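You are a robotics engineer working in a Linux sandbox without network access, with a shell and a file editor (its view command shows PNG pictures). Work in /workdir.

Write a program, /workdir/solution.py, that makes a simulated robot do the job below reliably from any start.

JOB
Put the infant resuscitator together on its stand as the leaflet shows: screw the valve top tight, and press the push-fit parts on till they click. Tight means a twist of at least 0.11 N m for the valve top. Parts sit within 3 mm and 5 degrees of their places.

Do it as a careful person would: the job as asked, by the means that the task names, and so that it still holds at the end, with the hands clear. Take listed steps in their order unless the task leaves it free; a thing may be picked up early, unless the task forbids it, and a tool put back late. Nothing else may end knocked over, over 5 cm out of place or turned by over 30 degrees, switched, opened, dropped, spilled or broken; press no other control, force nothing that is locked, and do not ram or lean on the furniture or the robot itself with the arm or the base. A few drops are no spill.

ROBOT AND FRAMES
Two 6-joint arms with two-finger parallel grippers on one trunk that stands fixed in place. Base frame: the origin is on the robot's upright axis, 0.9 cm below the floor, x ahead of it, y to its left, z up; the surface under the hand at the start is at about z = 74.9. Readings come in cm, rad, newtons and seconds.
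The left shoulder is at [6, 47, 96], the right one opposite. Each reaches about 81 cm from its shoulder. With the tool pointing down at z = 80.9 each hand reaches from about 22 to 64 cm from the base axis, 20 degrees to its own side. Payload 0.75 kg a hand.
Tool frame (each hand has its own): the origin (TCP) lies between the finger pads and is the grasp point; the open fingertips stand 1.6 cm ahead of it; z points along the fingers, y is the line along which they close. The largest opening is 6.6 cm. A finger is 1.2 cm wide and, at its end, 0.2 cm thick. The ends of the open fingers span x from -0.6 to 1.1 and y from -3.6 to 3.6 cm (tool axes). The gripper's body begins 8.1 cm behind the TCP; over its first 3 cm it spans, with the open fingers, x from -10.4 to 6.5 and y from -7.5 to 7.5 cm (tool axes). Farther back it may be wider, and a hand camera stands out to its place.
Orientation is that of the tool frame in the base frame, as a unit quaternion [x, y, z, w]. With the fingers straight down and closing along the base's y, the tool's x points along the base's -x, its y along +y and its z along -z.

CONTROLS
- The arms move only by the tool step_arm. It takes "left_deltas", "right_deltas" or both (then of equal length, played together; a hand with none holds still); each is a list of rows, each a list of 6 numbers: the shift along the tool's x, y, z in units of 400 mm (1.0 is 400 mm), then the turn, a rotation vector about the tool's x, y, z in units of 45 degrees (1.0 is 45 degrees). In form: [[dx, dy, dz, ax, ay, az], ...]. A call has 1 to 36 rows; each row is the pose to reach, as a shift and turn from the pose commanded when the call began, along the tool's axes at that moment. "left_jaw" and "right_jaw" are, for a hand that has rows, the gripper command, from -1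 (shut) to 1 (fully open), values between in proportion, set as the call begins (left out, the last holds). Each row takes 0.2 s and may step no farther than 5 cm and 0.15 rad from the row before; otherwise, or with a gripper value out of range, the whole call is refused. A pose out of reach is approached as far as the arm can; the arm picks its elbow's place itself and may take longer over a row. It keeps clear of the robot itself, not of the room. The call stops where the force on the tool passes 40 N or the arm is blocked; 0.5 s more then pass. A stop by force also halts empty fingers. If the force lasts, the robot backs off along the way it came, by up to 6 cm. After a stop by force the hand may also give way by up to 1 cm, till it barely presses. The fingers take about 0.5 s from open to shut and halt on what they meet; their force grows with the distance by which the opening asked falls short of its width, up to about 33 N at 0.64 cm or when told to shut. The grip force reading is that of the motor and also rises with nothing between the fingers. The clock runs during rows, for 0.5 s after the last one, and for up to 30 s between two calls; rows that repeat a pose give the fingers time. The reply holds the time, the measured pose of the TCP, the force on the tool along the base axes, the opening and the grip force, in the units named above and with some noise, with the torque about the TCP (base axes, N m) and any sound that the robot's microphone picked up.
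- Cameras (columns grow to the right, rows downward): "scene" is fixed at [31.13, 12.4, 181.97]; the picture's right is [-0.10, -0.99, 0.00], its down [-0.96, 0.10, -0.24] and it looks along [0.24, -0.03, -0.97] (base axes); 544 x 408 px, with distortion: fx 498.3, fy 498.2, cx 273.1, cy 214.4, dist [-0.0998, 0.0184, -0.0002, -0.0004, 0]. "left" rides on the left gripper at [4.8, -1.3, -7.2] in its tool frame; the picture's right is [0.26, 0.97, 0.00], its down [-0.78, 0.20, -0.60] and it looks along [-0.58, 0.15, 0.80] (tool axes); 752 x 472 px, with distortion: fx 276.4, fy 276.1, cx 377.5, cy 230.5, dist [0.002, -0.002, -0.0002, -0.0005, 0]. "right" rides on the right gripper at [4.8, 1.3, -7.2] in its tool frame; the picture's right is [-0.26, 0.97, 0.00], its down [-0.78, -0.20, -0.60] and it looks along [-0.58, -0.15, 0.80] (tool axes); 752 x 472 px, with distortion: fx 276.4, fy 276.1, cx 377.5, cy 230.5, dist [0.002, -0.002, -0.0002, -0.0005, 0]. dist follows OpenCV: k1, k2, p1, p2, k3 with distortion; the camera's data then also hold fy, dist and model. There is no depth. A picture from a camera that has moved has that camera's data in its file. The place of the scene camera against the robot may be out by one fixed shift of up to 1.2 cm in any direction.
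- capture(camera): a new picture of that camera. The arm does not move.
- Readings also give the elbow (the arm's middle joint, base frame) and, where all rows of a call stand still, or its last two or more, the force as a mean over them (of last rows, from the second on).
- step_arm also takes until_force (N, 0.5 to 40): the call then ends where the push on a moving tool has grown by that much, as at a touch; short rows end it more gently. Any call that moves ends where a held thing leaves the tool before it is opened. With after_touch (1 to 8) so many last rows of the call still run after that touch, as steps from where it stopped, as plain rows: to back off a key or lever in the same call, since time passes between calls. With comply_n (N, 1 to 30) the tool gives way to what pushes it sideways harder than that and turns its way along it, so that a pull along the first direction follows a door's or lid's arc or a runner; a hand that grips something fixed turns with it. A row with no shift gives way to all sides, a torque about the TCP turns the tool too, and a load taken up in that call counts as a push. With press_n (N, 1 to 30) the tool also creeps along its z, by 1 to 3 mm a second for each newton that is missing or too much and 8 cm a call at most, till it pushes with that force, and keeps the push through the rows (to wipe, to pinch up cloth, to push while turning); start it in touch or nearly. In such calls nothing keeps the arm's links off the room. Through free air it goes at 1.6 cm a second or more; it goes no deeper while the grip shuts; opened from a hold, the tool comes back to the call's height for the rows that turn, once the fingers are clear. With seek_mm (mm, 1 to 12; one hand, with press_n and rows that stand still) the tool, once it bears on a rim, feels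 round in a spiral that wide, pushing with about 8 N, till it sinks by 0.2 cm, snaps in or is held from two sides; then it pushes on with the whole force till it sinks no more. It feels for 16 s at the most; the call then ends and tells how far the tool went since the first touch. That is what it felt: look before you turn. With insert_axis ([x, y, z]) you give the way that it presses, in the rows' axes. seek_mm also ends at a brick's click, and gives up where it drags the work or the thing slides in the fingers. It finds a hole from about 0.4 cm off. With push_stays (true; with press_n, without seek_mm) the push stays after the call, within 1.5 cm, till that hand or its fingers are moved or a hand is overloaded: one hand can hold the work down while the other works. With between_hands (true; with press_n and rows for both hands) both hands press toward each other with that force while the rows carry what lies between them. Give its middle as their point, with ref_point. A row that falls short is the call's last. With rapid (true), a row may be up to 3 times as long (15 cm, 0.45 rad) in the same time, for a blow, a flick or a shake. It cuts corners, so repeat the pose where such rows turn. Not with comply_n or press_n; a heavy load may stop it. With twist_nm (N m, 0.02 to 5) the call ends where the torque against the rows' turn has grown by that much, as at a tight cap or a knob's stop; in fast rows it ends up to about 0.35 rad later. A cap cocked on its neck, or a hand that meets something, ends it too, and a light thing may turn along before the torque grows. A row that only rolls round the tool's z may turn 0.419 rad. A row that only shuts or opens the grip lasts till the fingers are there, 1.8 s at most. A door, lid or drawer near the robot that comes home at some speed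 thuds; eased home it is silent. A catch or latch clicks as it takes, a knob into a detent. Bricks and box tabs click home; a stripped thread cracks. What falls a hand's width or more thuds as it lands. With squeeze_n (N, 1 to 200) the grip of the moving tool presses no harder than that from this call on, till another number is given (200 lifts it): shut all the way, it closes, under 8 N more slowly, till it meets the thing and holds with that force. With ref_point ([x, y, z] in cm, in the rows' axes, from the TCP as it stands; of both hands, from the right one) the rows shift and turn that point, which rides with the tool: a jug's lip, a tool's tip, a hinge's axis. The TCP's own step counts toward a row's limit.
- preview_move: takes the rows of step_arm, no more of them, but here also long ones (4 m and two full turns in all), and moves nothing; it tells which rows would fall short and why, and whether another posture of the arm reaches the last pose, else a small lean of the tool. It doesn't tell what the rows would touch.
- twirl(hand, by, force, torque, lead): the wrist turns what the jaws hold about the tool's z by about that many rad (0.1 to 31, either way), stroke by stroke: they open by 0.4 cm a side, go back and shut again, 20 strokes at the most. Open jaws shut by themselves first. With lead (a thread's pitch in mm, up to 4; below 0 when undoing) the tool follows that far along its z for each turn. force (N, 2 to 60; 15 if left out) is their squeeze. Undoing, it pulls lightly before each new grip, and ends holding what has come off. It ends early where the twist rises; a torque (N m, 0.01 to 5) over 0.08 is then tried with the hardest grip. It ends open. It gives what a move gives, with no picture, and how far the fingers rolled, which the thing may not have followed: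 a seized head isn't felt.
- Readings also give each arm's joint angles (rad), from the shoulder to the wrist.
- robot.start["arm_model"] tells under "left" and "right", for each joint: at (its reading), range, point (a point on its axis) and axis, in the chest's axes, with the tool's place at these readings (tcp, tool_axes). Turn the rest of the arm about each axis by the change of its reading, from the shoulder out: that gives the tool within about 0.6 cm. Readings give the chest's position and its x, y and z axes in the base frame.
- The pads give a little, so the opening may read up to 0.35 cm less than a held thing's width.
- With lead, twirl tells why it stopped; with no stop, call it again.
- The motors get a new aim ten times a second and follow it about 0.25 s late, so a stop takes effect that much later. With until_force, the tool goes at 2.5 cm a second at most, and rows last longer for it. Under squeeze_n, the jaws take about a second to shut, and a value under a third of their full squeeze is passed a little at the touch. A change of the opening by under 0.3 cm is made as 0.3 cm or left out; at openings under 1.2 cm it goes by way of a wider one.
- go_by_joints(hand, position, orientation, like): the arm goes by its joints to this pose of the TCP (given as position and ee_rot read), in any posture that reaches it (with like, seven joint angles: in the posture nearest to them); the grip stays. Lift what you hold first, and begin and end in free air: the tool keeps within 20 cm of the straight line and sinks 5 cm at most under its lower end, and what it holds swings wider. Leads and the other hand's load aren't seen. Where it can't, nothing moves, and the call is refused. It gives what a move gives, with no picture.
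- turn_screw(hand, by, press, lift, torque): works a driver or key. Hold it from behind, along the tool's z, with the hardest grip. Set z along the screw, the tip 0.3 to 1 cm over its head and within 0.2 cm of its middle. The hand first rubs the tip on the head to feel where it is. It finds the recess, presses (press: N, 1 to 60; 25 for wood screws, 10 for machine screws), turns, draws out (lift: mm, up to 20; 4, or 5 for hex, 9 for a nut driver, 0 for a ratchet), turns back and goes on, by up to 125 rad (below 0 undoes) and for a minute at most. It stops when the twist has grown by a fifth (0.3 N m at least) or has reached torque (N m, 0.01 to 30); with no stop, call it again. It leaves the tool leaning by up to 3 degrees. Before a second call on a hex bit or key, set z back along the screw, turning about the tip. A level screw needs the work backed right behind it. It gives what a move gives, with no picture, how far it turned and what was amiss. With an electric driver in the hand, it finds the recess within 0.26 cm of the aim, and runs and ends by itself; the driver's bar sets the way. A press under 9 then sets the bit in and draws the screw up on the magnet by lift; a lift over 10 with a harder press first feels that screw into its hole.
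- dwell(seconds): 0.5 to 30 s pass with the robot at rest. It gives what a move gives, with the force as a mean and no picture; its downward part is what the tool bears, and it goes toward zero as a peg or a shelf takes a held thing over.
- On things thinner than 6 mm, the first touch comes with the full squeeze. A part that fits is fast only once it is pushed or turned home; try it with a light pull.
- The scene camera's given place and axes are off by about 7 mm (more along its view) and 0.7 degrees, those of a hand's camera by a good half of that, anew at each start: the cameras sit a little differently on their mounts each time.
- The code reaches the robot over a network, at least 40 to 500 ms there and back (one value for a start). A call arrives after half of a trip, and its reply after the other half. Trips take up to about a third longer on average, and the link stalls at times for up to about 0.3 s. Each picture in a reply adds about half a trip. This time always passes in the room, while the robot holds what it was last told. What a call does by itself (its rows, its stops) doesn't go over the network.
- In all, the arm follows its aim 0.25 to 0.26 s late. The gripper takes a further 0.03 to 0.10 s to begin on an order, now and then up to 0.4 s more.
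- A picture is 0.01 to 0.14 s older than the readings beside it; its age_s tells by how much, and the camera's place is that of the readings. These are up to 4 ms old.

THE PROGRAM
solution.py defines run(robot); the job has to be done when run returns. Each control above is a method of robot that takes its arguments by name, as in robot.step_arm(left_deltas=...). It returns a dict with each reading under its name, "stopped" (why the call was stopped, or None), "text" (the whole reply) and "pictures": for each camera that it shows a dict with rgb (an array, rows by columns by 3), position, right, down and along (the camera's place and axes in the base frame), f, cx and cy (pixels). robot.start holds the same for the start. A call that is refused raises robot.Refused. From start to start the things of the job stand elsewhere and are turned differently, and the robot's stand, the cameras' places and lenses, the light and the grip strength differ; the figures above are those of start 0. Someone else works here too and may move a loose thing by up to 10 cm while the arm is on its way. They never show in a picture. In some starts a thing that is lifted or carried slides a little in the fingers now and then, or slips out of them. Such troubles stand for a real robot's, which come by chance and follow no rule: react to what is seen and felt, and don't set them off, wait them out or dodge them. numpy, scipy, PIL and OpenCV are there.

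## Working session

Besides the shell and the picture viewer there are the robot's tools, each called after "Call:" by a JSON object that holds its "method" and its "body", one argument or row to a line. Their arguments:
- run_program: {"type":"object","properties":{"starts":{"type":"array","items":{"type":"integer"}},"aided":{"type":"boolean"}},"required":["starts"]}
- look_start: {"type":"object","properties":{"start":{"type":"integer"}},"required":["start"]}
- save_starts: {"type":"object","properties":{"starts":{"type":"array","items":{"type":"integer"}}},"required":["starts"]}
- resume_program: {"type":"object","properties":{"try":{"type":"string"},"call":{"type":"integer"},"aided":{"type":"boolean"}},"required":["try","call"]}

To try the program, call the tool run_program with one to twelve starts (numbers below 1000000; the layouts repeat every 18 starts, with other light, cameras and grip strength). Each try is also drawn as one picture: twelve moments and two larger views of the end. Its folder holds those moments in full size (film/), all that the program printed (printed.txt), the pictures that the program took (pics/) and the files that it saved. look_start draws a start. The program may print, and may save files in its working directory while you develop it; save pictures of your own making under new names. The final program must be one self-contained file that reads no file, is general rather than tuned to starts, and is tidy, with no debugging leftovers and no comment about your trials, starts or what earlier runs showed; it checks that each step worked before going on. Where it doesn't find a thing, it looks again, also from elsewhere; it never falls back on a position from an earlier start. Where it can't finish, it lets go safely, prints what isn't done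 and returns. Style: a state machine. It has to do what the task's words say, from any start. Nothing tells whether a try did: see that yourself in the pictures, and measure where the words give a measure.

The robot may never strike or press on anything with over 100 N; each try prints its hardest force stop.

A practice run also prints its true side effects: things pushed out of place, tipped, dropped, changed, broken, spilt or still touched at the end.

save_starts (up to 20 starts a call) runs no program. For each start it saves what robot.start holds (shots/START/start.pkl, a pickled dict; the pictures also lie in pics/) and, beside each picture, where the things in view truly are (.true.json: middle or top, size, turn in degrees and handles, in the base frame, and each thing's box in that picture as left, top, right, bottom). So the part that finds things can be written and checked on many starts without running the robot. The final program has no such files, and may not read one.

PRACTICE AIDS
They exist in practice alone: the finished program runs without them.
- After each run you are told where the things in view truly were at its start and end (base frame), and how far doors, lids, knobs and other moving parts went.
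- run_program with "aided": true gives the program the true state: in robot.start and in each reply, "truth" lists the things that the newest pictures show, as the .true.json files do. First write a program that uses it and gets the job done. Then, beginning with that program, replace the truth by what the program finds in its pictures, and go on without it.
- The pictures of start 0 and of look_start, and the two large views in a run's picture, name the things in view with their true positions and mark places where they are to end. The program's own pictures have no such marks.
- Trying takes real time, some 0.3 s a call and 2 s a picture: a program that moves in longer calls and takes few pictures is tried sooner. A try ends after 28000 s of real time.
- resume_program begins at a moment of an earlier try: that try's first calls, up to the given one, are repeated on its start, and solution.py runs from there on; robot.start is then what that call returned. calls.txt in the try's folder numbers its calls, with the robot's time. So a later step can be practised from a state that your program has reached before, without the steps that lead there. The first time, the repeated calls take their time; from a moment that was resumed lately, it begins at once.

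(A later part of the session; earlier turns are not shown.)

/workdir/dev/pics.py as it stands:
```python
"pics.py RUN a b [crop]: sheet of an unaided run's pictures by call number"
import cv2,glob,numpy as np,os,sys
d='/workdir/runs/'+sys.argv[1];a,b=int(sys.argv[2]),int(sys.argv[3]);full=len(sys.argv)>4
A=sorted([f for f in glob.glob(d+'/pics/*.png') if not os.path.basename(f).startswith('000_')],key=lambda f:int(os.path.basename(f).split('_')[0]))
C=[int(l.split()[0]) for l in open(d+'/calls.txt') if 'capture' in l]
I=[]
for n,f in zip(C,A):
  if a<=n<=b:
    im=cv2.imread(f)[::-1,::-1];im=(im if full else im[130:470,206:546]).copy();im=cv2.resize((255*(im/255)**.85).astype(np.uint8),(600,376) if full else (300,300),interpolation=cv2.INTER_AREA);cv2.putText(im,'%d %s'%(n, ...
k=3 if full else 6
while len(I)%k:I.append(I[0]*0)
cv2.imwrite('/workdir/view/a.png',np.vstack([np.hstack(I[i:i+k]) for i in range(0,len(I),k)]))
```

View /workdir/view/b.png

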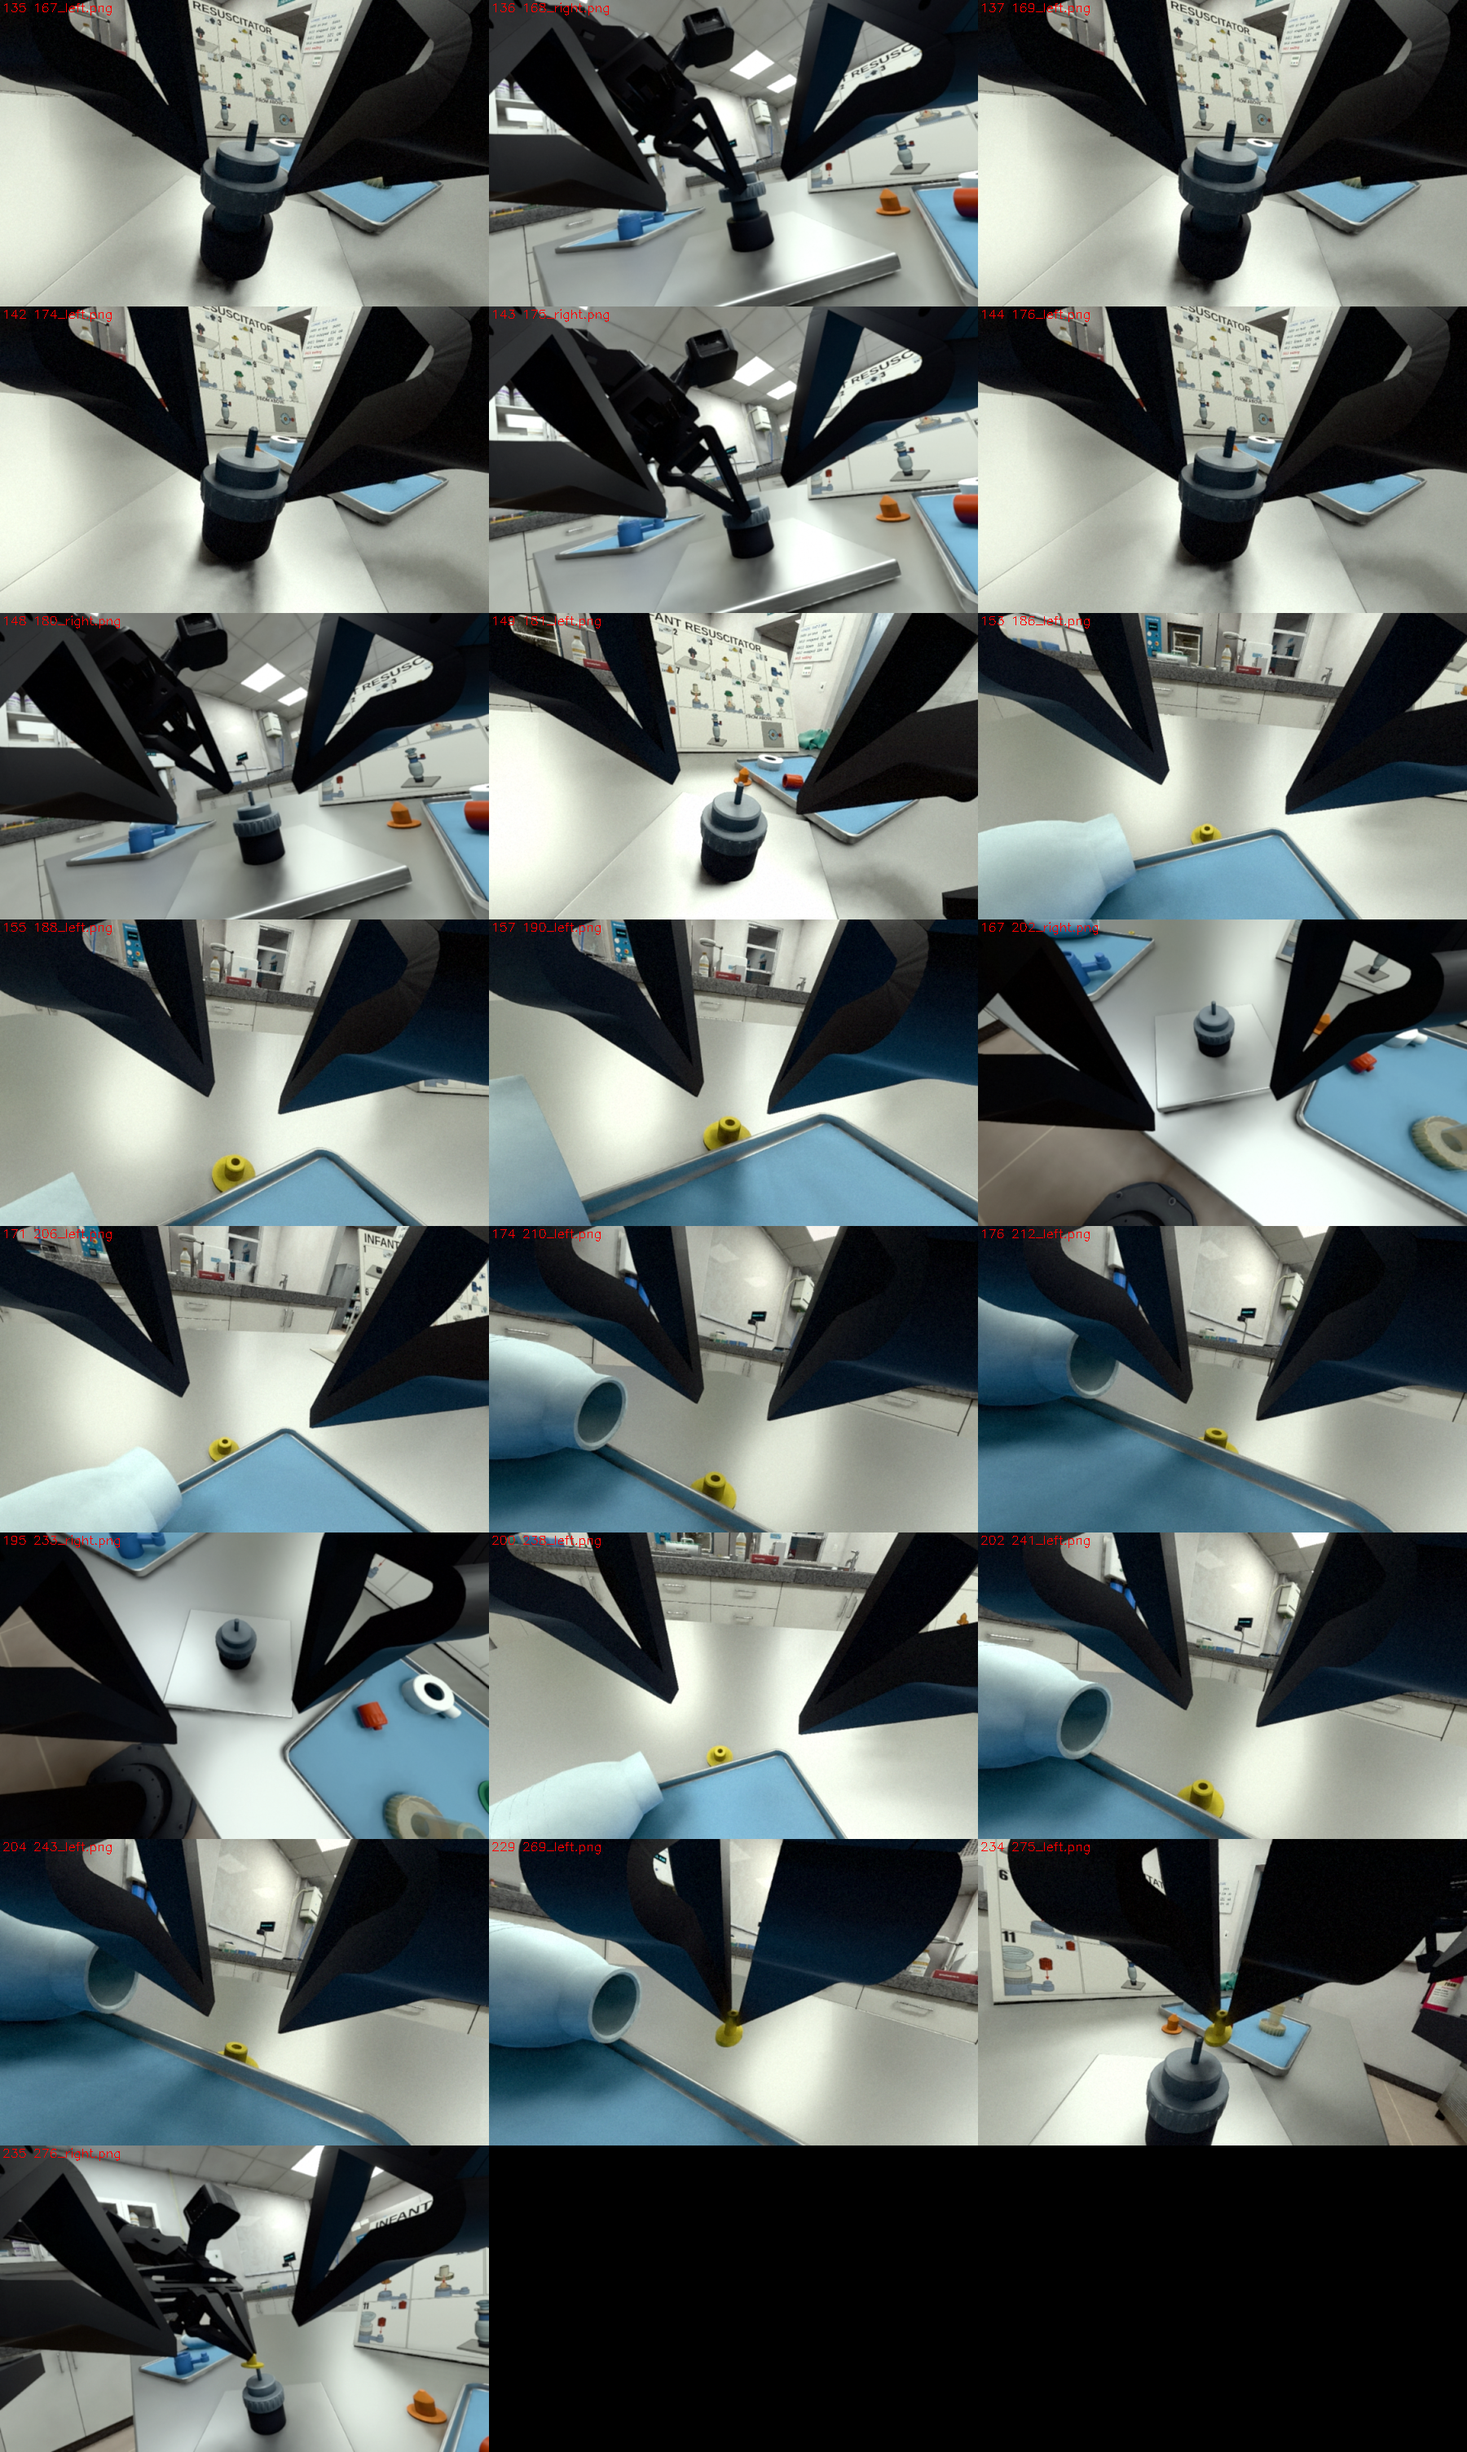

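View /workdir/view/a.png

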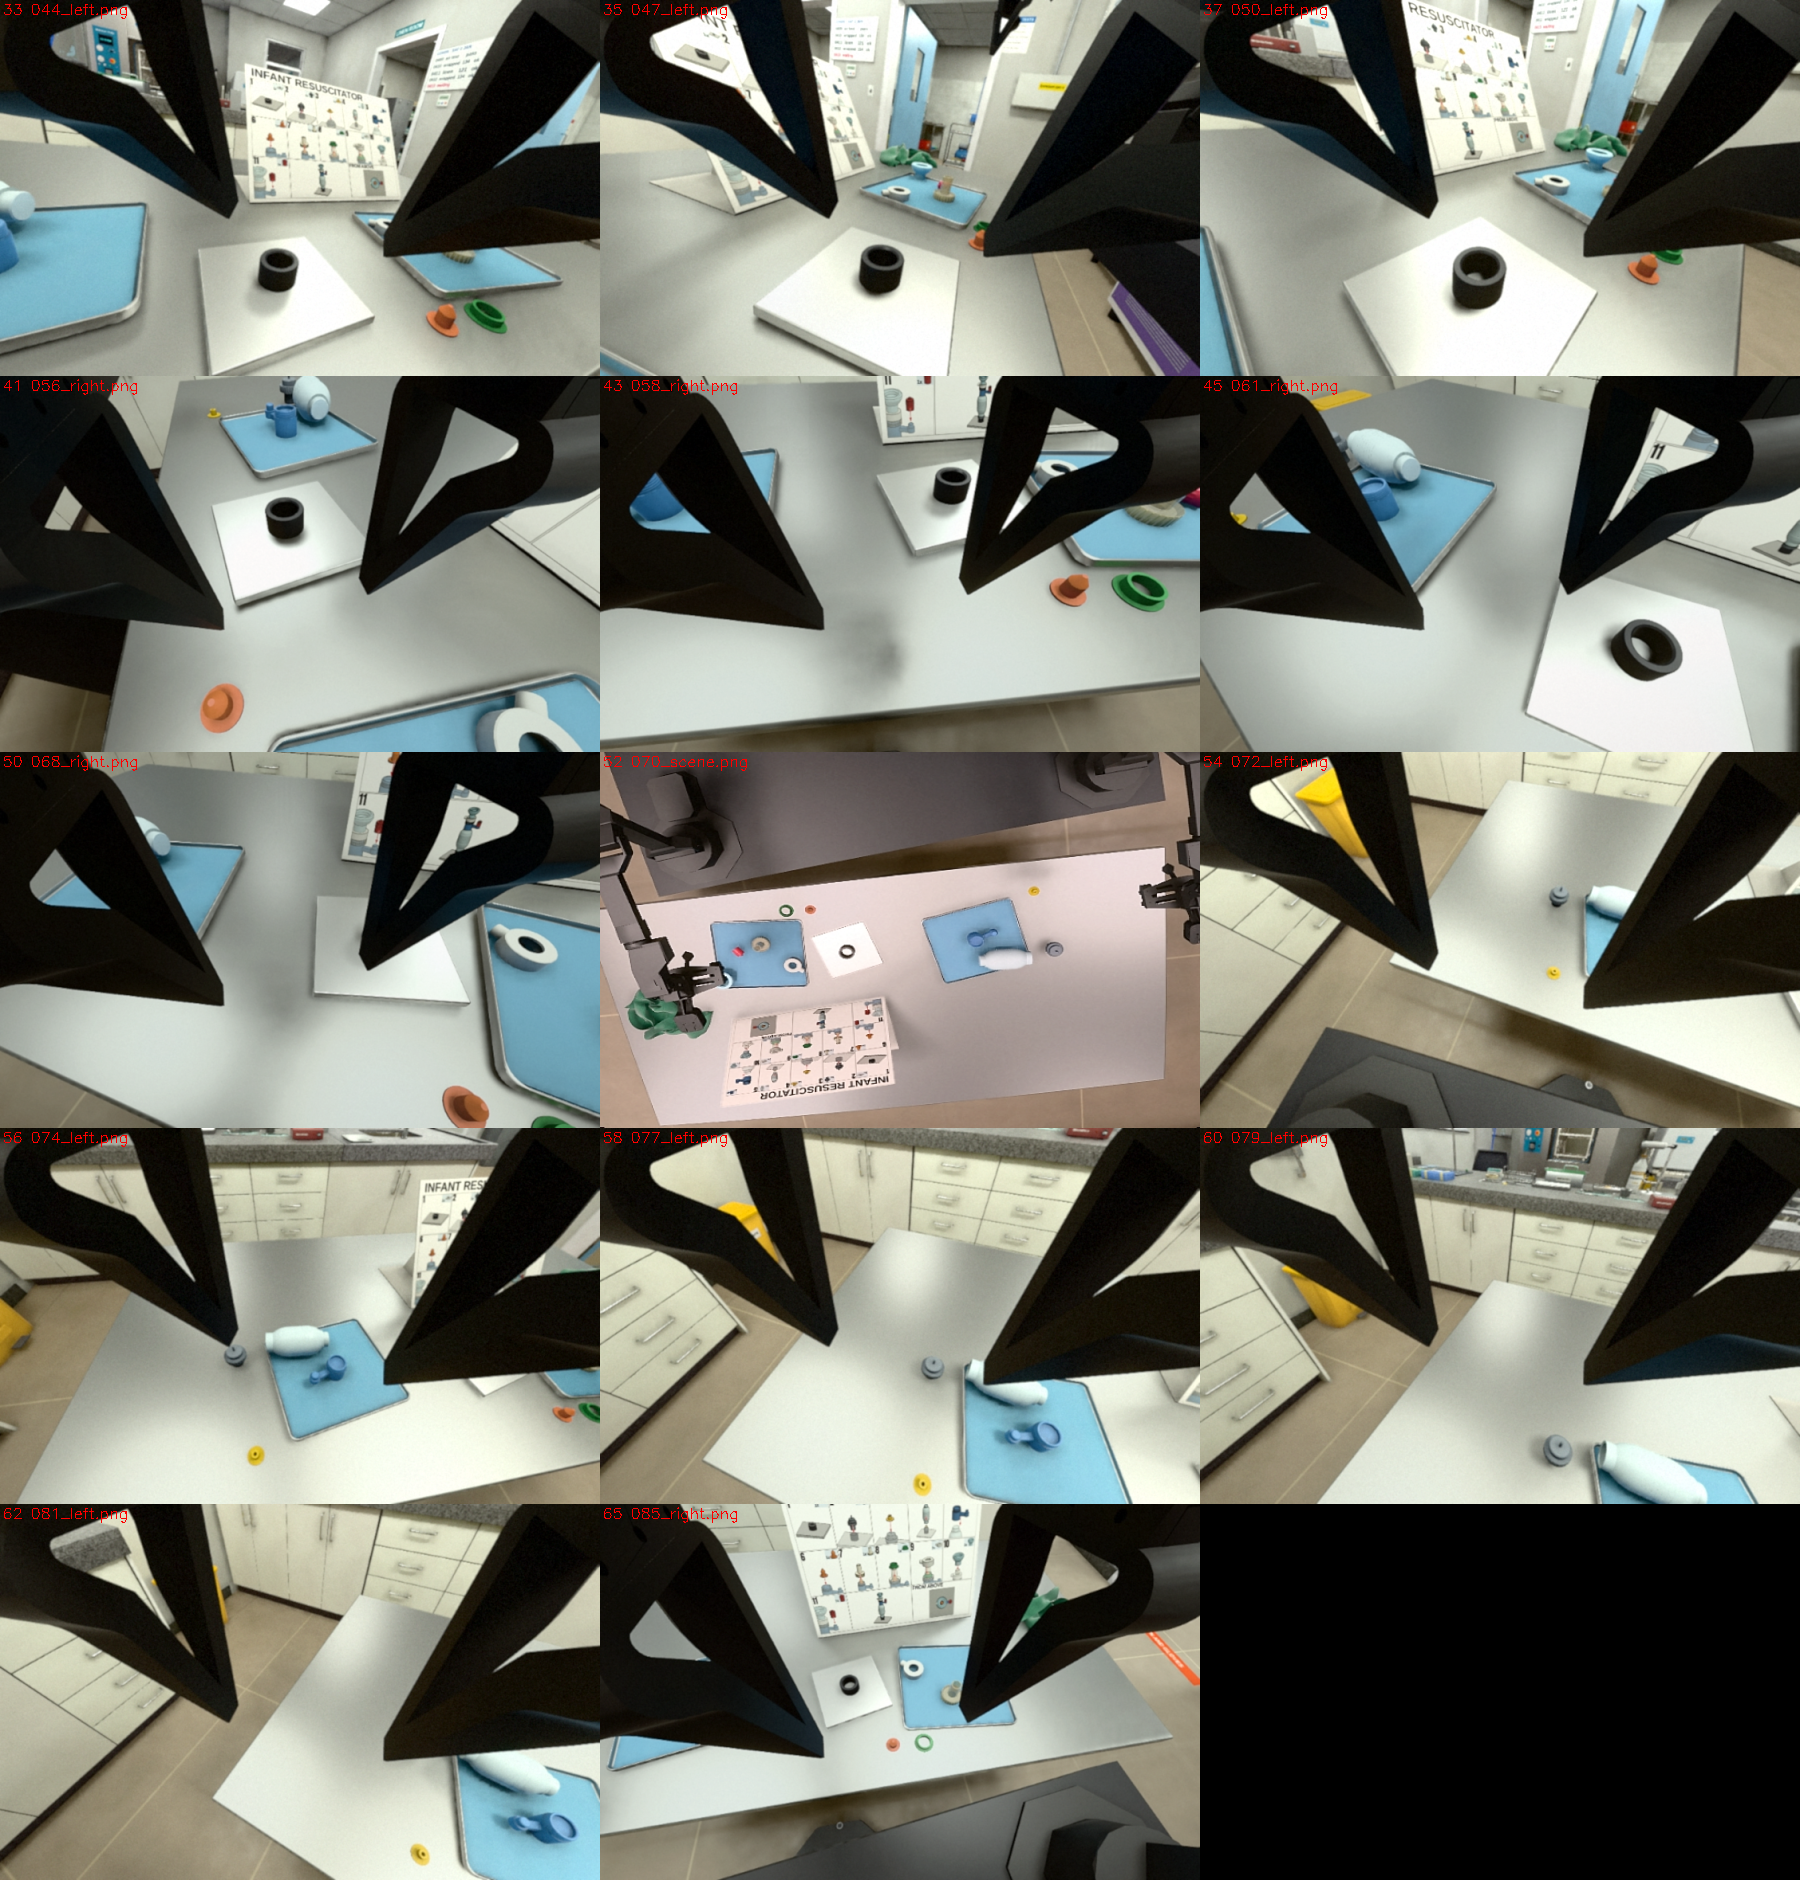

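Call:
{"method": "run_program", "body": {
  "starts": [236,237,238,239,240,241,247,251,254,256,258,269]
}}

```text
start 236: the program ran to its end; ended at 1680 s after 828 calls; force stops 0; side effects: none; picture: runs/053_start236/film.png
truly, at the start (base frame, cm): resuscitator stand middle [53.7, -9.6, 76.8], turned 77.0 degrees; intake housing middle [45.1, 15.9, 78.8], turned -129.0 degrees; intake disc middle [46.1, 22.7, 76.4], turned 18.0 degrees; lip valve middle [34.8, -27.3, 76.2], turned 145.0 degrees; membrane ring middle [43.0, -56.8, 75.5], turned 124.0 degrees; resuscitator bag middle [61.7, 24.9, 79.0], turned 163.0 degrees; valve body middle [59.9, 9.9, 77.8], turned 34.0 degrees; valve top middle [38.2, -38.3, 78.3], turned -176.0 degrees; exhaust diverter middle [44.5, -43.4, 76.6], turned 95.0 degrees; face mask middle [28.4, -43.2, 77.0], turned 71.0 degrees; pressure limiter middle [39.4, -50.7, 76.8], turned -73.0 degrees; bag parts tray middle [53.0, 19.5, 75.7], turned -106.0 degrees; valve parts tray middle [41.3, -42.4, 75.7], turned -99.0 degrees; resuscitator leaflet middle [67.0, -44.3, 88.2], turned -102.0 degrees
truly, at the end (base frame, cm): resuscitator stand middle [37.7, -3.6, 76.8], turned 83.0 degrees; intake housing middle [37.6, -3.6, 79.3], turned -140.0 degrees; resuscitator bag middle [37.6, -3.6, 86.3], turned 107.0 degrees; valve body middle [37.4, -5.6, 93.6], turned -96.0 degrees; valve top middle [37.6, -3.6, 97.1], turned -47.0 degrees; exhaust diverter middle [37.7, -3.1, 96.9], turned -96.0 degrees; face mask middle [37.6, -3.6, 99.7], turned -9.0 degrees; pressure limiter middle [37.1, -8.6, 95.6], turned -118.0 degrees; valve parts tray middle [41.3, -42.4, 75.7], turned -99.0 degrees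; resuscitator leaflet middle [67.0, -44.3, 88.2], turned -102.0 degrees; theatre towel middle [47.4, -75.2, 77.2], its own corners [[44.9, -76.7, 75.0], [39.6, -84.3, 78.2], [49.0, -82.9, 78.8], [53.4, -68.8, 75.0]], 19% lying open; bag parts tray middle [53.0, 19.5, 75.7], turned -106.0 degrees
The resuscitator is put together.

start 237: the program ran to its end; ended at 1817 s after 857 calls; force stops 0; side effects: none; picture: runs/053_start237/film.png
truly, at the start (base frame, cm): resuscitator stand middle [52.8, -0.7, 74.8], turned 103.0 degrees; intake housing middle [44.5, 35.5, 76.8], turned -169.0 degrees; intake disc middle [48.6, 21.0, 74.4], turned -110.0 degrees; lip valve middle [53.7, -42.4, 74.3], turned -159.0 degrees; membrane ring middle [37.5, -42.6, 74.4], turned 87.0 degrees; resuscitator bag middle [52.4, 33.9, 76.9], turned -173.0 degrees; valve body middle [58.7, 18.0, 75.0], turned 107.0 degrees; valve top middle [37.7, -29.1, 76.3], turned 175.0 degrees; exhaust diverter middle [44.8, -27.8, 74.7], turned -99.0 degrees; face mask middle [36.5, -35.9, 75.8], turned 159.0 degrees; pressure limiter middle [53.1, -20.2, 74.1], turned -39.0 degrees; valve parts tray middle [40.5, -33.2, 73.7], turned -99.0 degrees; resuscitator leaflet middle [71.6, -25.0, 86.3], turned -100.0 degrees; bag parts tray middle [48.7, 27.4, 73.7], turned -108.0 degrees
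truly, at the end (base frame, cm): resuscitator stand middle [38.5, -2.8, 74.8], turned 108.0 degrees; intake housing middle [38.5, -2.8, 77.3], turned 103.0 degrees; resuscitator bag middle [38.5, -2.8, 84.3], turned 107.0 degrees; valve body middle [39.2, -4.7, 91.6], turned -71.0 degrees; valve top middle [38.5, -2.8, 95.1], turned -61.0 degrees; exhaust diverter middle [38.4, -2.3, 94.9], turned -71.0 degrees; face mask middle [38.5, -2.8, 97.8], turned 97.0 degrees; pressure limiter middle [40.2, -7.5, 93.6], turned -141.0 degrees; valve parts tray middle [40.5, -33.2, 73.7], turned -99.0 degrees; bag parts tray middle [48.7, 27.4, 73.7], turned -108.0 degrees; theatre towel middle [54.5, -65.9, 75.2], its own corners [[52.1, -67.6, 73.1], [47.4, -75.6, 76.2], [56.6, -73.4, 76.8], [59.9, -59.1, 73.1]], 19% lying open
The resuscitator is put together.

start 238: the program ran to its end; ended at 2226 s after 953 calls; force stops 0; side effects: none; picture: runs/053_start238/film.png
truly, at the start (base frame, cm): resuscitator stand middle [52.1, 1.8, 75.4], turned -72.0 degrees; intake housing middle [54.7, 17.6, 76.6], turned 129.0 degrees; intake disc middle [43.6, 24.9, 75.0], turned 149.0 degrees; lip valve middle [57.5, -17.0, 75.7], turned 177.0 degrees; membrane ring middle [60.7, -21.9, 74.9], turned 107.0 degrees; resuscitator bag middle [38.6, 32.0, 77.5], turned -79.0 degrees; valve body middle [55.4, 37.4, 76.4], turned -7.0 degrees; valve top middle [48.2, -28.4, 76.9], turned -80.0 degrees; exhaust diverter middle [61.6, -35.0, 75.2], turned 6.0 degrees; face mask middle [39.1, -16.7, 75.6], turned -5.0 degrees; pressure limiter middle [66.3, -29.5, 74.6], turned -79.0 degrees; bag parts tray middle [47.8, 31.3, 74.3], turned -67.0 degrees
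truly, at the end (base frame, cm): resuscitator stand middle [37.9, 2.8, 75.4], turned -67.0 degrees; lip valve middle [37.9, 2.8, 94.9], turned 166.0 degrees; resuscitator bag middle [37.9, 2.8, 84.9], turned 138.0 degrees; valve body middle [38.7, 1.0, 92.2], turned -67.0 degrees; valve top middle [37.9, 2.8, 95.7], turned -107.0 degrees; exhaust diverter middle [37.6, 3.3, 95.5], turned -65.0 degrees; face mask middle [37.9, 2.8, 98.3], turned 70.0 degrees; pressure limiter middle [39.9, -1.8, 94.2], turned -36.0 degrees; bag parts tray middle [47.8, 31.3, 74.3], turned -67.0 degrees; valve parts tray middle [53.6, -27.4, 74.3], turned -80.0 degrees
calibrate: the stand is no longer where it was
pick: the fingers have no good hold on the exhaust diverter
align: out of the right arm's reach
The resuscitator is put together.

start 239: the program ran to its end; ended at 1597 s after 794 calls; force stops 0; side effects: none; picture: runs/053_start239/film.png
truly, at the start (base frame, cm): resuscitator stand middle [50.6, -10.1, 74.8], turned 47.0 degrees; intake housing middle [60.4, 25.3, 76.0], turned 1.0 degrees; intake disc middle [43.6, 20.9, 74.4], turned 97.0 degrees; lip valve middle [52.7, -41.4, 74.3], turned 66.0 degrees; membrane ring middle [26.8, -31.9, 73.6], turned 39.0 degrees; resuscitator bag middle [50.8, 24.4, 80.3], turned -80.0 degrees; valve body middle [55.9, 15.2, 75.8], turned -9.0 degrees; valve top middle [38.4, -24.4, 76.3], turned 109.0 degrees; exhaust diverter middle [44.6, -31.5, 74.7], turned -128.0 degrees; face mask middle [44.0, -50.2, 75.0], turned -117.0 degrees; pressure limiter middle [51.2, -33.6, 74.9], turned -38.0 degrees; valve parts tray middle [41.8, -33.5, 73.7], turned -103.0 degrees; resuscitator leaflet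 middle [75.6, -33.0, 86.3], turned -93.0 degrees; bag parts tray middle [46.6, 19.1, 73.7], turned -80.0 degrees
truly, at the end (base frame, cm): resuscitator stand middle [35.5, -5.1, 74.8], turned 52.0 degrees; intake housing middle [35.4, -5.2, 77.3], turned -98.0 degrees; resuscitator bag middle [35.4, -5.2, 84.3], turned -106.0 degrees; valve body middle [34.2, -6.8, 91.6], turned -128.0 degrees; valve top middle [35.4, -5.2, 95.1], turned 132.0 degrees; exhaust diverter middle [35.8, -4.7, 94.9], turned -127.0 degrees; face mask middle [35.4, -5.2, 97.8], turned -145.0 degrees; pressure limiter middle [32.4, -9.1, 93.6], turned -105.0 degrees; valve parts tray middle [41.8, -33.5, 73.7], turned -103.0 degrees; theatre towel middle [53.8, -68.5, 75.2], its own corners [[51.5, -70.3, 73.1], [47.0, -78.4, 76.2], [56.1, -76.0, 76.8], [59.1, -61.6, 73.1]], 19% lying open; bag parts tray middle [46.6, 19.1, 73.7], turned -80.0 degrees
The resuscitator is put together.

start 240: the program ran to its end; ended at 1787 s after 886 calls; force stops 0; side effects: none; picture: runs/053_start240/film.png
truly, at the start (base frame, cm): resuscitator stand middle [58.3, -12.0, 76.6], turned -53.0 degrees; intake housing middle [53.8, 22.5, 78.6], turned 177.0 degrees; intake disc middle [55.1, 30.0, 76.2], turned -144.0 degrees; lip valve middle [56.6, -31.4, 76.0], turned 40.0 degrees; membrane ring middle [36.1, -39.2, 76.1], turned -24.0 degrees; resuscitator bag middle [71.5, 28.1, 78.7], turned 76.0 degrees; valve body middle [65.9, 18.7, 77.6], turned 86.0 degrees; valve top middle [36.7, -33.5, 78.1], turned -109.0 degrees; exhaust diverter middle [40.7, -26.6, 76.4], turned -33.0 degrees; face mask middle [43.8, -39.3, 77.6], turned 10.0 degrees; pressure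 limiter middle [50.7, -50.3, 75.8], turned -145.0 degrees; valve parts tray middle [41.8, -35.3, 75.5], turned -109.0 degrees; resuscitator leaflet middle [78.5, -31.6, 88.0], turned -113.0 degrees; theatre towel middle [54.3, -67.3, 77.0], its own corners [[51.8, -68.7, 74.8], [46.4, -76.3, 78.0], [55.8, -75.0, 78.5], [60.3, -60.9, 74.8]], 19% lying open
truly, at the end (base frame, cm): resuscitator stand middle [41.7, -5.7, 76.6], turned -47.0 degrees; intake housing middle [41.7, -5.6, 79.1], turned 150.0 degrees; resuscitator bag middle [41.7, -5.6, 86.1], turned 163.0 degrees; valve body middle [40.3, -7.0, 93.4], turned -135.0 degrees; valve top middle [41.7, -5.6, 96.9], turned -172.0 degrees; exhaust diverter middle [42.1, -5.2, 96.6], turned -138.0 degrees; face mask middle [41.7, -5.6, 99.5], turned -35.0 degrees; pressure limiter middle [38.2, -9.1, 95.4], turned 157.0 degrees; valve parts tray middle [41.8, -35.3, 75.5], turned -109.0 degrees; theatre towel middle [54.3, -67.3, 77.0], its own corners [[51.8, -68.7, 74.8], [46.4, -76.3, 78.0], [55.8, -75.0, 78.5], [60.3, -60.9, 74.8]], 19% lying open
The resuscitator is put together.

start 241: the program ran to its end; ended at 1971 s after 874 calls; force stops 0; side effects: none; picture: runs/053_start241/film.png
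truly, at the start (base frame, cm): resuscitator stand middle [50.8, 3.3, 75.0], turned -25.0 degrees; intake housing middle [39.9, 26.8, 77.0], turned -101.0 degrees; intake disc middle [28.9, 25.4, 73.8], turned -40.0 degrees; lip valve middle [57.4, -25.8, 75.2], turned 6.0 degrees; membrane ring middle [50.9, -35.2, 74.5], turned -76.0 degrees; resuscitator bag middle [39.0, 35.9, 77.1], turned 145.0 degrees; valve body middle [50.3, 26.6, 76.0], turned -13.0 degrees; valve top middle [49.2, -28.2, 76.5], turned -76.0 degrees; exhaust diverter middle [55.6, -19.3, 74.8], turned -122.0 degrees; face mask middle [43.0, -34.1, 75.2], turned 20.0 degrees; pressure limiter middle [66.2, -21.3, 74.2], turned 113.0 degrees; bag parts tray middle [43.5, 28.6, 73.9], turned -79.0 degrees; valve parts tray middle [54.6, -26.9, 73.9], turned -76.0 degrees
truly, at the end (base frame, cm): resuscitator stand middle [41.7, -4.8, 75.0], turned -31.0 degrees; resuscitator bag middle [41.6, -4.8, 84.5], turned 152.0 degrees; valve body middle [40.6, -6.5, 91.8], turned -122.0 degrees; valve top middle [41.6, -4.8, 95.3], turned -52.0 degrees; exhaust diverter middle [41.9, -4.3, 95.1], turned -121.0 degrees; face mask middle [41.6, -4.8, 97.9], turned -35.0 degrees; pressure limiter middle [39.0, -9.1, 93.8], turned -35.0 degrees; bag parts tray middle [43.5, 28.6, 73.9], turned -79.0 degrees; valve parts tray middle [54.6, -26.9, 73.9], turned -76.0 degrees
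pick: the exhaust diverter is no longer where it was
The resuscitator is put together.

start 247: the program ran to its end; ended at 1166 s after 368 calls; force stops 0; side effects: none; picture: runs/053_start247/film.png
truly, at the start (base frame, cm): resuscitator stand middle [57.3, -2.2, 75.0], turned -50.0 degrees; intake housing middle [48.6, 29.6, 77.0], turned 83.0 degrees; intake disc middle [66.4, 23.6, 73.8], turned -14.0 degrees; lip valve middle [56.8, -20.3, 74.5], turned 113.0 degrees; membrane ring middle [53.7, -39.0, 74.6], turned 156.0 degrees; resuscitator bag middle [58.4, 34.0, 77.1], turned 125.0 degrees; valve body middle [49.1, 16.4, 76.0], turned -39.0 degrees; valve top middle [45.5, -33.2, 76.5], turned -96.0 degrees; exhaust diverter middle [58.9, -29.1, 74.9], turned 87.0 degrees; face mask middle [55.2, -48.0, 75.2], turned -144.0 degrees; pressure limiter middle [51.3, -25.3, 75.1], turned -124.0 degrees; valve parts tray middle [51.0, -33.7, 73.9], turned -96.0 degrees; bag parts tray middle [53.2, 25.8, 73.9], turned -77.0 degrees
truly, at the end (base frame, cm): resuscitator stand middle [45.3, -8.1, 75.0], turned -45.0 degrees; intake housing middle [45.3, -8.1, 77.5], turned -21.0 degrees; intake disc middle [66.2, 14.2, 74.0], turned -136.0 degrees; lip valve middle [56.8, -20.3, 74.5], turned 113.0 degrees; membrane ring middle [53.7, -39.0, 74.6], turned 156.0 degrees; resuscitator bag middle [57.2, 33.1, 77.1], turned -145.0 degrees; valve body middle [49.1, 16.4, 76.0], turned -39.0 degrees; valve top middle [45.5, -33.2, 76.5], turned -96.0 degrees; exhaust diverter middle [58.9, -29.1, 74.9], turned 87.0 degrees; face mask middle [55.2, -48.0, 75.2], turned -144.0 degrees; pressure limiter middle [51.3, -25.3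, 75.1], turned -124.0 degrees; valve parts tray middle [51.0, -33.7, 73.9], turned -96.0 degrees; bag parts tray middle [53.2, 25.8, 73.9], turned -77.0 degrees
carry: the left arm was stopped: stopped in row 16 (left hand): the held thing left the tool; the commanded pose is now the measured one
pick: the intake disc cannot be taken where it is
pick: the intake disc cannot be taken where it is
pick: the intake disc cannot be taken where it is
pick: the intake disc cannot be taken where it is
pick: the intake disc cannot be taken where it is
pick: the intake disc cannot be taken where it is
pick: the intake disc cannot be taken where it is
pick: the intake disc cannot be taken where it is
pick: the intake disc cannot be taken where it is
pick: the intake disc cannot be taken where it is
Not done: mounting the intake disc, mounting the bag, mounting the valve body, mounting the lip valve, mounting the valve top, mounting the membrane ring, mounting the exhaust diverter, mounting the face mask, mounting the pressure limiter

start 251: the program ran to its end; ended at 1670 s after 846 calls; force stops 0; side effects: none; picture: runs/053_start251/film.png
truly, at the start (base frame, cm): resuscitator stand middle [57.4, -11.7, 75.0], turned -92.0 degrees; intake housing middle [46.4, 19.3, 77.0], turned -8.0 degrees; intake disc middle [47.1, 30.8, 74.6], turned 102.0 degrees; lip valve middle [52.9, -44.0, 74.5], turned -44.0 degrees; membrane ring middle [55.8, -33.9, 73.7], turned -116.0 degrees; resuscitator bag middle [58.4, 30.5, 77.1], turned -98.0 degrees; valve body middle [56.8, 17.1, 76.0], turned 93.0 degrees; valve top middle [34.3, -31.1, 76.5], turned -97.0 degrees; exhaust diverter middle [40.3, -24.1, 74.8], turned 81.0 degrees; face mask middle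 [41.5, -37.4, 76.0], turned -45.0 degrees; pressure limiter middle [39.8, -30.1, 75.0], turned 20.0 degrees; valve parts tray middle [39.8, -31.8, 73.9], turned -97.0 degrees; bag parts tray middle [54.6, 24.0, 73.9], turned -103.0 degrees; resuscitator leaflet middle [73.7, -39.0, 86.5], turned -109.0 degrees
truly, at the end (base frame, cm): resuscitator stand middle [38.6, -3.7, 75.0], turned -83.0 degrees; intake housing middle [38.6, -3.7, 77.5], turned -31.0 degrees; resuscitator bag middle [38.6, -3.7, 84.5], turned 119.0 degrees; valve body middle [38.9, -5.7, 91.8], turned -82.0 degrees; valve top middle [38.6, -3.7, 95.3], turned 175.0 degrees; exhaust diverter middle [38.6, -3.2, 95.1], turned -82.0 degrees; face mask middle [38.6, -3.7, 97.9], turned -90.0 degrees; pressure limiter middle [39.4, -8.7, 93.8], turned -123.0 degrees; valve parts tray middle [39.8, -31.8, 73.9], turned -97.0 degrees; theatre towel middle [50.8, -70.9, 75.4], its own corners [[48.3, -72.3, 73.3], [42.8, -79.9, 76.4], [52.3, -78.6, 77.0], [56.9, -64.6, 73.3]], 19% lying open; bag parts tray middle [54.6, 24.0, 73.9], turned -103.0 degrees
The resuscitator is put together.

start 254: the program ran to its end; ended at 1686 s after 880 calls; force stops 0; side effects: none; picture: runs/053_start254/film.png
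truly, at the start (base frame, cm): resuscitator stand middle [53.7, -9.6, 76.8], turned 77.0 degrees; intake housing middle [45.1, 15.9, 78.8], turned -129.0 degrees; intake disc middle [46.1, 22.7, 76.4], turned 18.0 degrees; lip valve middle [34.8, -27.3, 76.2], turned 145.0 degrees; membrane ring middle [43.0, -56.8, 75.5], turned 124.0 degrees; resuscitator bag middle [61.7, 24.9, 79.0], turned 163.0 degrees; valve body middle [59.9, 9.9, 77.8], turned 34.0 degrees; valve top middle [38.2, -38.3, 78.3], turned -176.0 degrees; exhaust diverter middle [44.5, -43.4, 76.6], turned 95.0 degrees; face mask middle [28.4, -43.2, 77.0], turned 71.0 degrees; pressure limiter middle [39.4, -50.7, 76.8], turned -73.0 degrees; bag parts tray middle [53.0, 19.5, 75.7], turned -106.0 degrees; valve parts tray middle [41.3, -42.4, 75.7], turned -99.0 degrees
truly, at the end (base frame, cm): resuscitator stand middle [37.0, -3.6, 76.8], turned 82.0 degrees; intake housing middle [37.1, -3.6, 79.3], turned -128.0 degrees; resuscitator bag middle [37.1, -3.6, 86.3], turned 105.0 degrees; valve body middle [36.8, -5.6, 93.6], turned -98.0 degrees; valve top middle [37.1, -3.6, 97.1], turned -48.0 degrees; exhaust diverter middle [37.1, -3.0, 96.9], turned -98.0 degrees; face mask middle [37.1, -3.6, 99.7], turned -14.0 degrees; pressure limiter middle [36.3, -8.5, 95.6], turned -131.0 degrees; valve parts tray middle [41.3, -42.4, 75.7], turned -99.0 degrees; resuscitator leaflet middle [67.0, -44.3, 88.2], turned -102.0 degrees; theatre towel middle [47.4, -75.2, 77.2], its own corners [[45.0, -76.7, 75.0], [39.6, -84.3, 78.2], [49.0, -82.9, 78.8], [53.4, -68.8, 75.0]], 19% lying open; bag parts tray middle [53.0, 19.5, 75.7], turned -106.0 degrees
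The resuscitator is put together.

start 256: the program ran to its end; ended at 1632 s after 827 calls; force stops 0; side effects: none; picture: runs/053_start256/film.png
truly, at the start (base frame, cm): resuscitator stand middle [52.1, 1.8, 75.4], turned -72.0 degrees; intake housing middle [54.8, 17.6, 76.6], turned 129.0 degrees; intake disc middle [43.6, 24.9, 75.0], turned 149.0 degrees; lip valve middle [57.5, -17.0, 75.7], turned 177.0 degrees; membrane ring middle [60.7, -21.9, 74.9], turned 107.0 degrees; resuscitator bag middle [38.6, 32.0, 77.5], turned -79.0 degrees; valve body middle [55.4, 37.3, 76.4], turned -8.0 degrees; valve top middle [48.2, -28.4, 76.9], turned -80.0 degrees; exhaust diverter middle [61.6, -35.0, 75.2], turned 6.0 degrees; face mask middle [39.0, -16.7, 75.6], turned -5.0 degrees; pressure limiter middle [66.3, -29.6, 74.6], turned -79.0 degrees; bag parts tray middle [47.8, 31.3, 74.3], turned -67.0 degrees
truly, at the end (base frame, cm): resuscitator stand middle [38.9, -2.5, 75.4], turned -68.0 degrees; valve body middle [39.7, -4.3, 92.2], turned -69.0 degrees; valve top middle [38.9, -2.5, 95.7], turned -47.0 degrees; exhaust diverter middle [38.7, -1.9, 95.5], turned -68.0 degrees; face mask middle [38.9, -2.5, 98.3], turned -65.0 degrees; pressure limiter middle [40.7, -7.1, 94.2], turned -66.0 degrees; bag parts tray middle [47.8, 31.3, 74.3], turned -67.0 degrees; valve parts tray middle [53.6, -27.4, 74.3], turned -80.0 degrees
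The resuscitator is put together.

start 258: the program ran to its end; ended at 2138 s after 961 calls; force stops 0; side effects: none; picture: runs/053_start258/film.png
truly, at the start (base frame, cm): resuscitator stand middle [58.3, -12.0, 76.6], turned -53.0 degrees; intake housing middle [53.8, 22.5, 78.6], turned 177.0 degrees; intake disc middle [55.1, 30.0, 76.2], turned -144.0 degrees; lip valve middle [56.6, -31.4, 76.0], turned 40.0 degrees; membrane ring middle [36.1, -39.2, 76.1], turned -24.0 degrees; resuscitator bag middle [71.5, 28.1, 78.7], turned 76.0 degrees; valve body middle [65.9, 18.7, 77.6], turned 86.0 degrees; valve top middle [36.7, -33.5, 78.1], turned -109.0 degrees; exhaust diverter middle [40.7, -26.6, 76.4], turned -33.0 degrees; face mask middle [43.8, -39.3, 77.6], turned 10.0 degrees; pressure limiter middle [50.7, -50.3, 75.8], turned -145.0 degrees; valve parts tray middle [41.8, -35.3, 75.5], turned -109.0 degrees; bag parts tray middle [62.2, 24.3, 75.5], turned -101.0 degrees
truly, at the end (base frame, cm): resuscitator stand middle [42.1, -6.1, 76.6], turned -48.0 degrees; resuscitator bag middle [42.1, -6.2, 86.1], turned 165.0 degrees; valve body middle [40.6, -7.5, 93.4], turned -138.0 degrees; valve top middle [42.1, -6.2, 96.9], turned 173.0 degrees; exhaust diverter middle [42.6, -5.8, 96.6], turned -137.0 degrees; face mask middle [42.1, -6.2, 99.5], turned -40.0 degrees; pressure limiter middle [38.4, -9.5, 95.4], turned 154.0 degrees; valve parts tray middle [41.8, -35.3, 75.5], turned -109.0 degrees; theatre towel middle [54.3, -67.3, 77.0], its own corners [[51.8, -68.7, 74.8], [46.4, -76.3, 78.0], [55.8, -75.0, 78.5], [60.3, -60.9, 74.8]], 19% lying open
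pick: the intake disc is no longer where it was
press_home: the membrane ring is no longer where it was
The resuscitator is put together.

start 269: the program ran to its end; ended at 1907 s after 827 calls; force stops 0; side effects: none; picture: runs/053_start269/film.png
truly, at the start (base frame, cm): resuscitator stand middle [57.4, -11.7, 75.0], turned -92.0 degrees; intake housing middle [46.4, 19.3, 77.0], turned -8.0 degrees; intake disc middle [47.1, 30.8, 74.6], turned 102.0 degrees; lip valve middle [52.9, -44.0, 74.5], turned -44.0 degrees; membrane ring middle [55.8, -33.9, 73.7], turned -116.0 degrees; resuscitator bag middle [58.4, 30.5, 77.1], turned -98.0 degrees; valve body middle [56.8, 17.1, 76.0], turned 93.0 degrees; valve top middle [34.3, -31.1, 76.5], turned -97.0 degrees; exhaust diverter middle [40.3, -24.1, 74.8], turned 81.0 degrees; face mask middle [41.5, -37.4, 76.0], turned -45.0 degrees; pressure limiter middle [39.8, -30.1, 75.0], turned 20.0 degrees; valve parts tray middle [39.8, -31.8, 73.9], turned -97.0 degrees; bag parts tray middle [54.6, 24.0, 73.9], turned -103.0 degrees
truly, at the end (base frame, cm): resuscitator stand middle [39.9, -3.7, 75.0], turned -85.0 degrees; resuscitator bag middle [39.9, -3.8, 84.5], turned 116.0 degrees; valve body middle [40.1, -5.8, 91.8], turned -86.0 degrees; valve top middle [39.9, -3.8, 95.3], turned 174.0 degrees; exhaust diverter middle [39.8, -3.2, 95.1], turned -83.0 degrees; face mask middle [39.9, -3.8, 97.9], turned -95.0 degrees; pressure limiter middle [40.3, -8.8, 93.8], turned -125.0 degrees; valve parts tray middle [39.8, -31.8, 73.9], turned -97.0 degrees; theatre towel middle [50.8, -70.9, 75.4], its own corners [[48.3, -72.3, 73.3], [42.8, -79.9, 76.4], [52.3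, -78.6, 77.0], [56.9, -64.6, 73.3]], 19% lying open; bag parts tray middle [54.6, 24.0, 73.9], turned -103.0 degrees
The resuscitator is put together.
```

```bash
cd /workdir; grep -v "step_arm\|capture" runs/053_start247/calls.txt | head -30; sed -n 145,200p runs/053_start247/calls.txt | tr '\n' ';'
```

```text
1 0.9 s go_by_joints
5 12.5 s go_by_joints
67 208.7 s go_by_joints
169 439.1 s go_by_joints
170 440.1 s go_by_joints
171 441.1 s go_by_joints
203 559.8 s go_by_joints
204 560.9 s go_by_joints
213 598.9 s go_by_joints
214 599.9 s go_by_joints
246 715.8 s go_by_joints
247 716.8 s go_by_joints
256 754.8 s go_by_joints
257 755.8 s go_by_joints
267 795.3 s go_by_joints
268 796.3 s go_by_joints
300 914.3 s go_by_joints
301 915.3 s go_by_joints
312 958.3 s go_by_joints
313 959.3 s go_by_joints
322 997.5 s go_by_joints
323 998.5 s go_by_joints
355 1116.2 s go_by_joints
356 1117.2 s go_by_joints
145 383.0 s step_arm;146 383.3 s capture;147 383.9 s capture;148 384.5 s capture;149 386.1 s step_arm;150 388.1 s step_arm;151 391.8 s step_arm;152 392.0 s capture;153 392.6 s capture;154 398.3 s step_arm;155 403.7 s step_arm;156 408.2 s step_arm;157 408.4 s capture;158 413.9 s step_arm;159 414.2 s capture;160 417.0 s step_arm;161 417.3 s capture;162 420.1 s step_arm;163 425.1 s step_arm;164 426.9 s step_arm;165 430.4 s step_arm;166 433.3 s step_arm;167 433.6 s capture;168 438.1 s step_arm;169 439.1 s go_by_joints;170 440.1 s go_by_joints;171 441.1 s go_by_joints;172 446.8 s step_arm;173 452.2 s step_arm;174 460.2 s step_arm;175 460.5 s capture;176 468.3 s step_arm;177 468.6 s capture;178 474.0 s step_arm;179 474.3 s capture;180 478.9 s step_arm;181 479.2 s capture;182 481.8 s step_arm;183 482.1 s capture;184 484.9 s step_arm;185 485.1 s capture;186 489.2 s step_arm;187 489.4 s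 capture;188 493.1 s step_arm;189 498.6 s step_arm;190 498.9 s capture;191 503.4 s step_arm;192 503.7 s capture;193 506.5 s step_arm;194 506.8 s capture;195 509.5 s step_arm;196 509.8 s capture;197 513.8 s step_arm;198 514.1 s capture;199 517.8 s step_arm;200 553.0 s step_arm;
```

```bash
cd /workdir; python dev/pics.py 053_start247 155 183 full; cp view/a.png view/b.png; python dev/pics.py 053_start247 200 222 full
```

```text
(no output)
```

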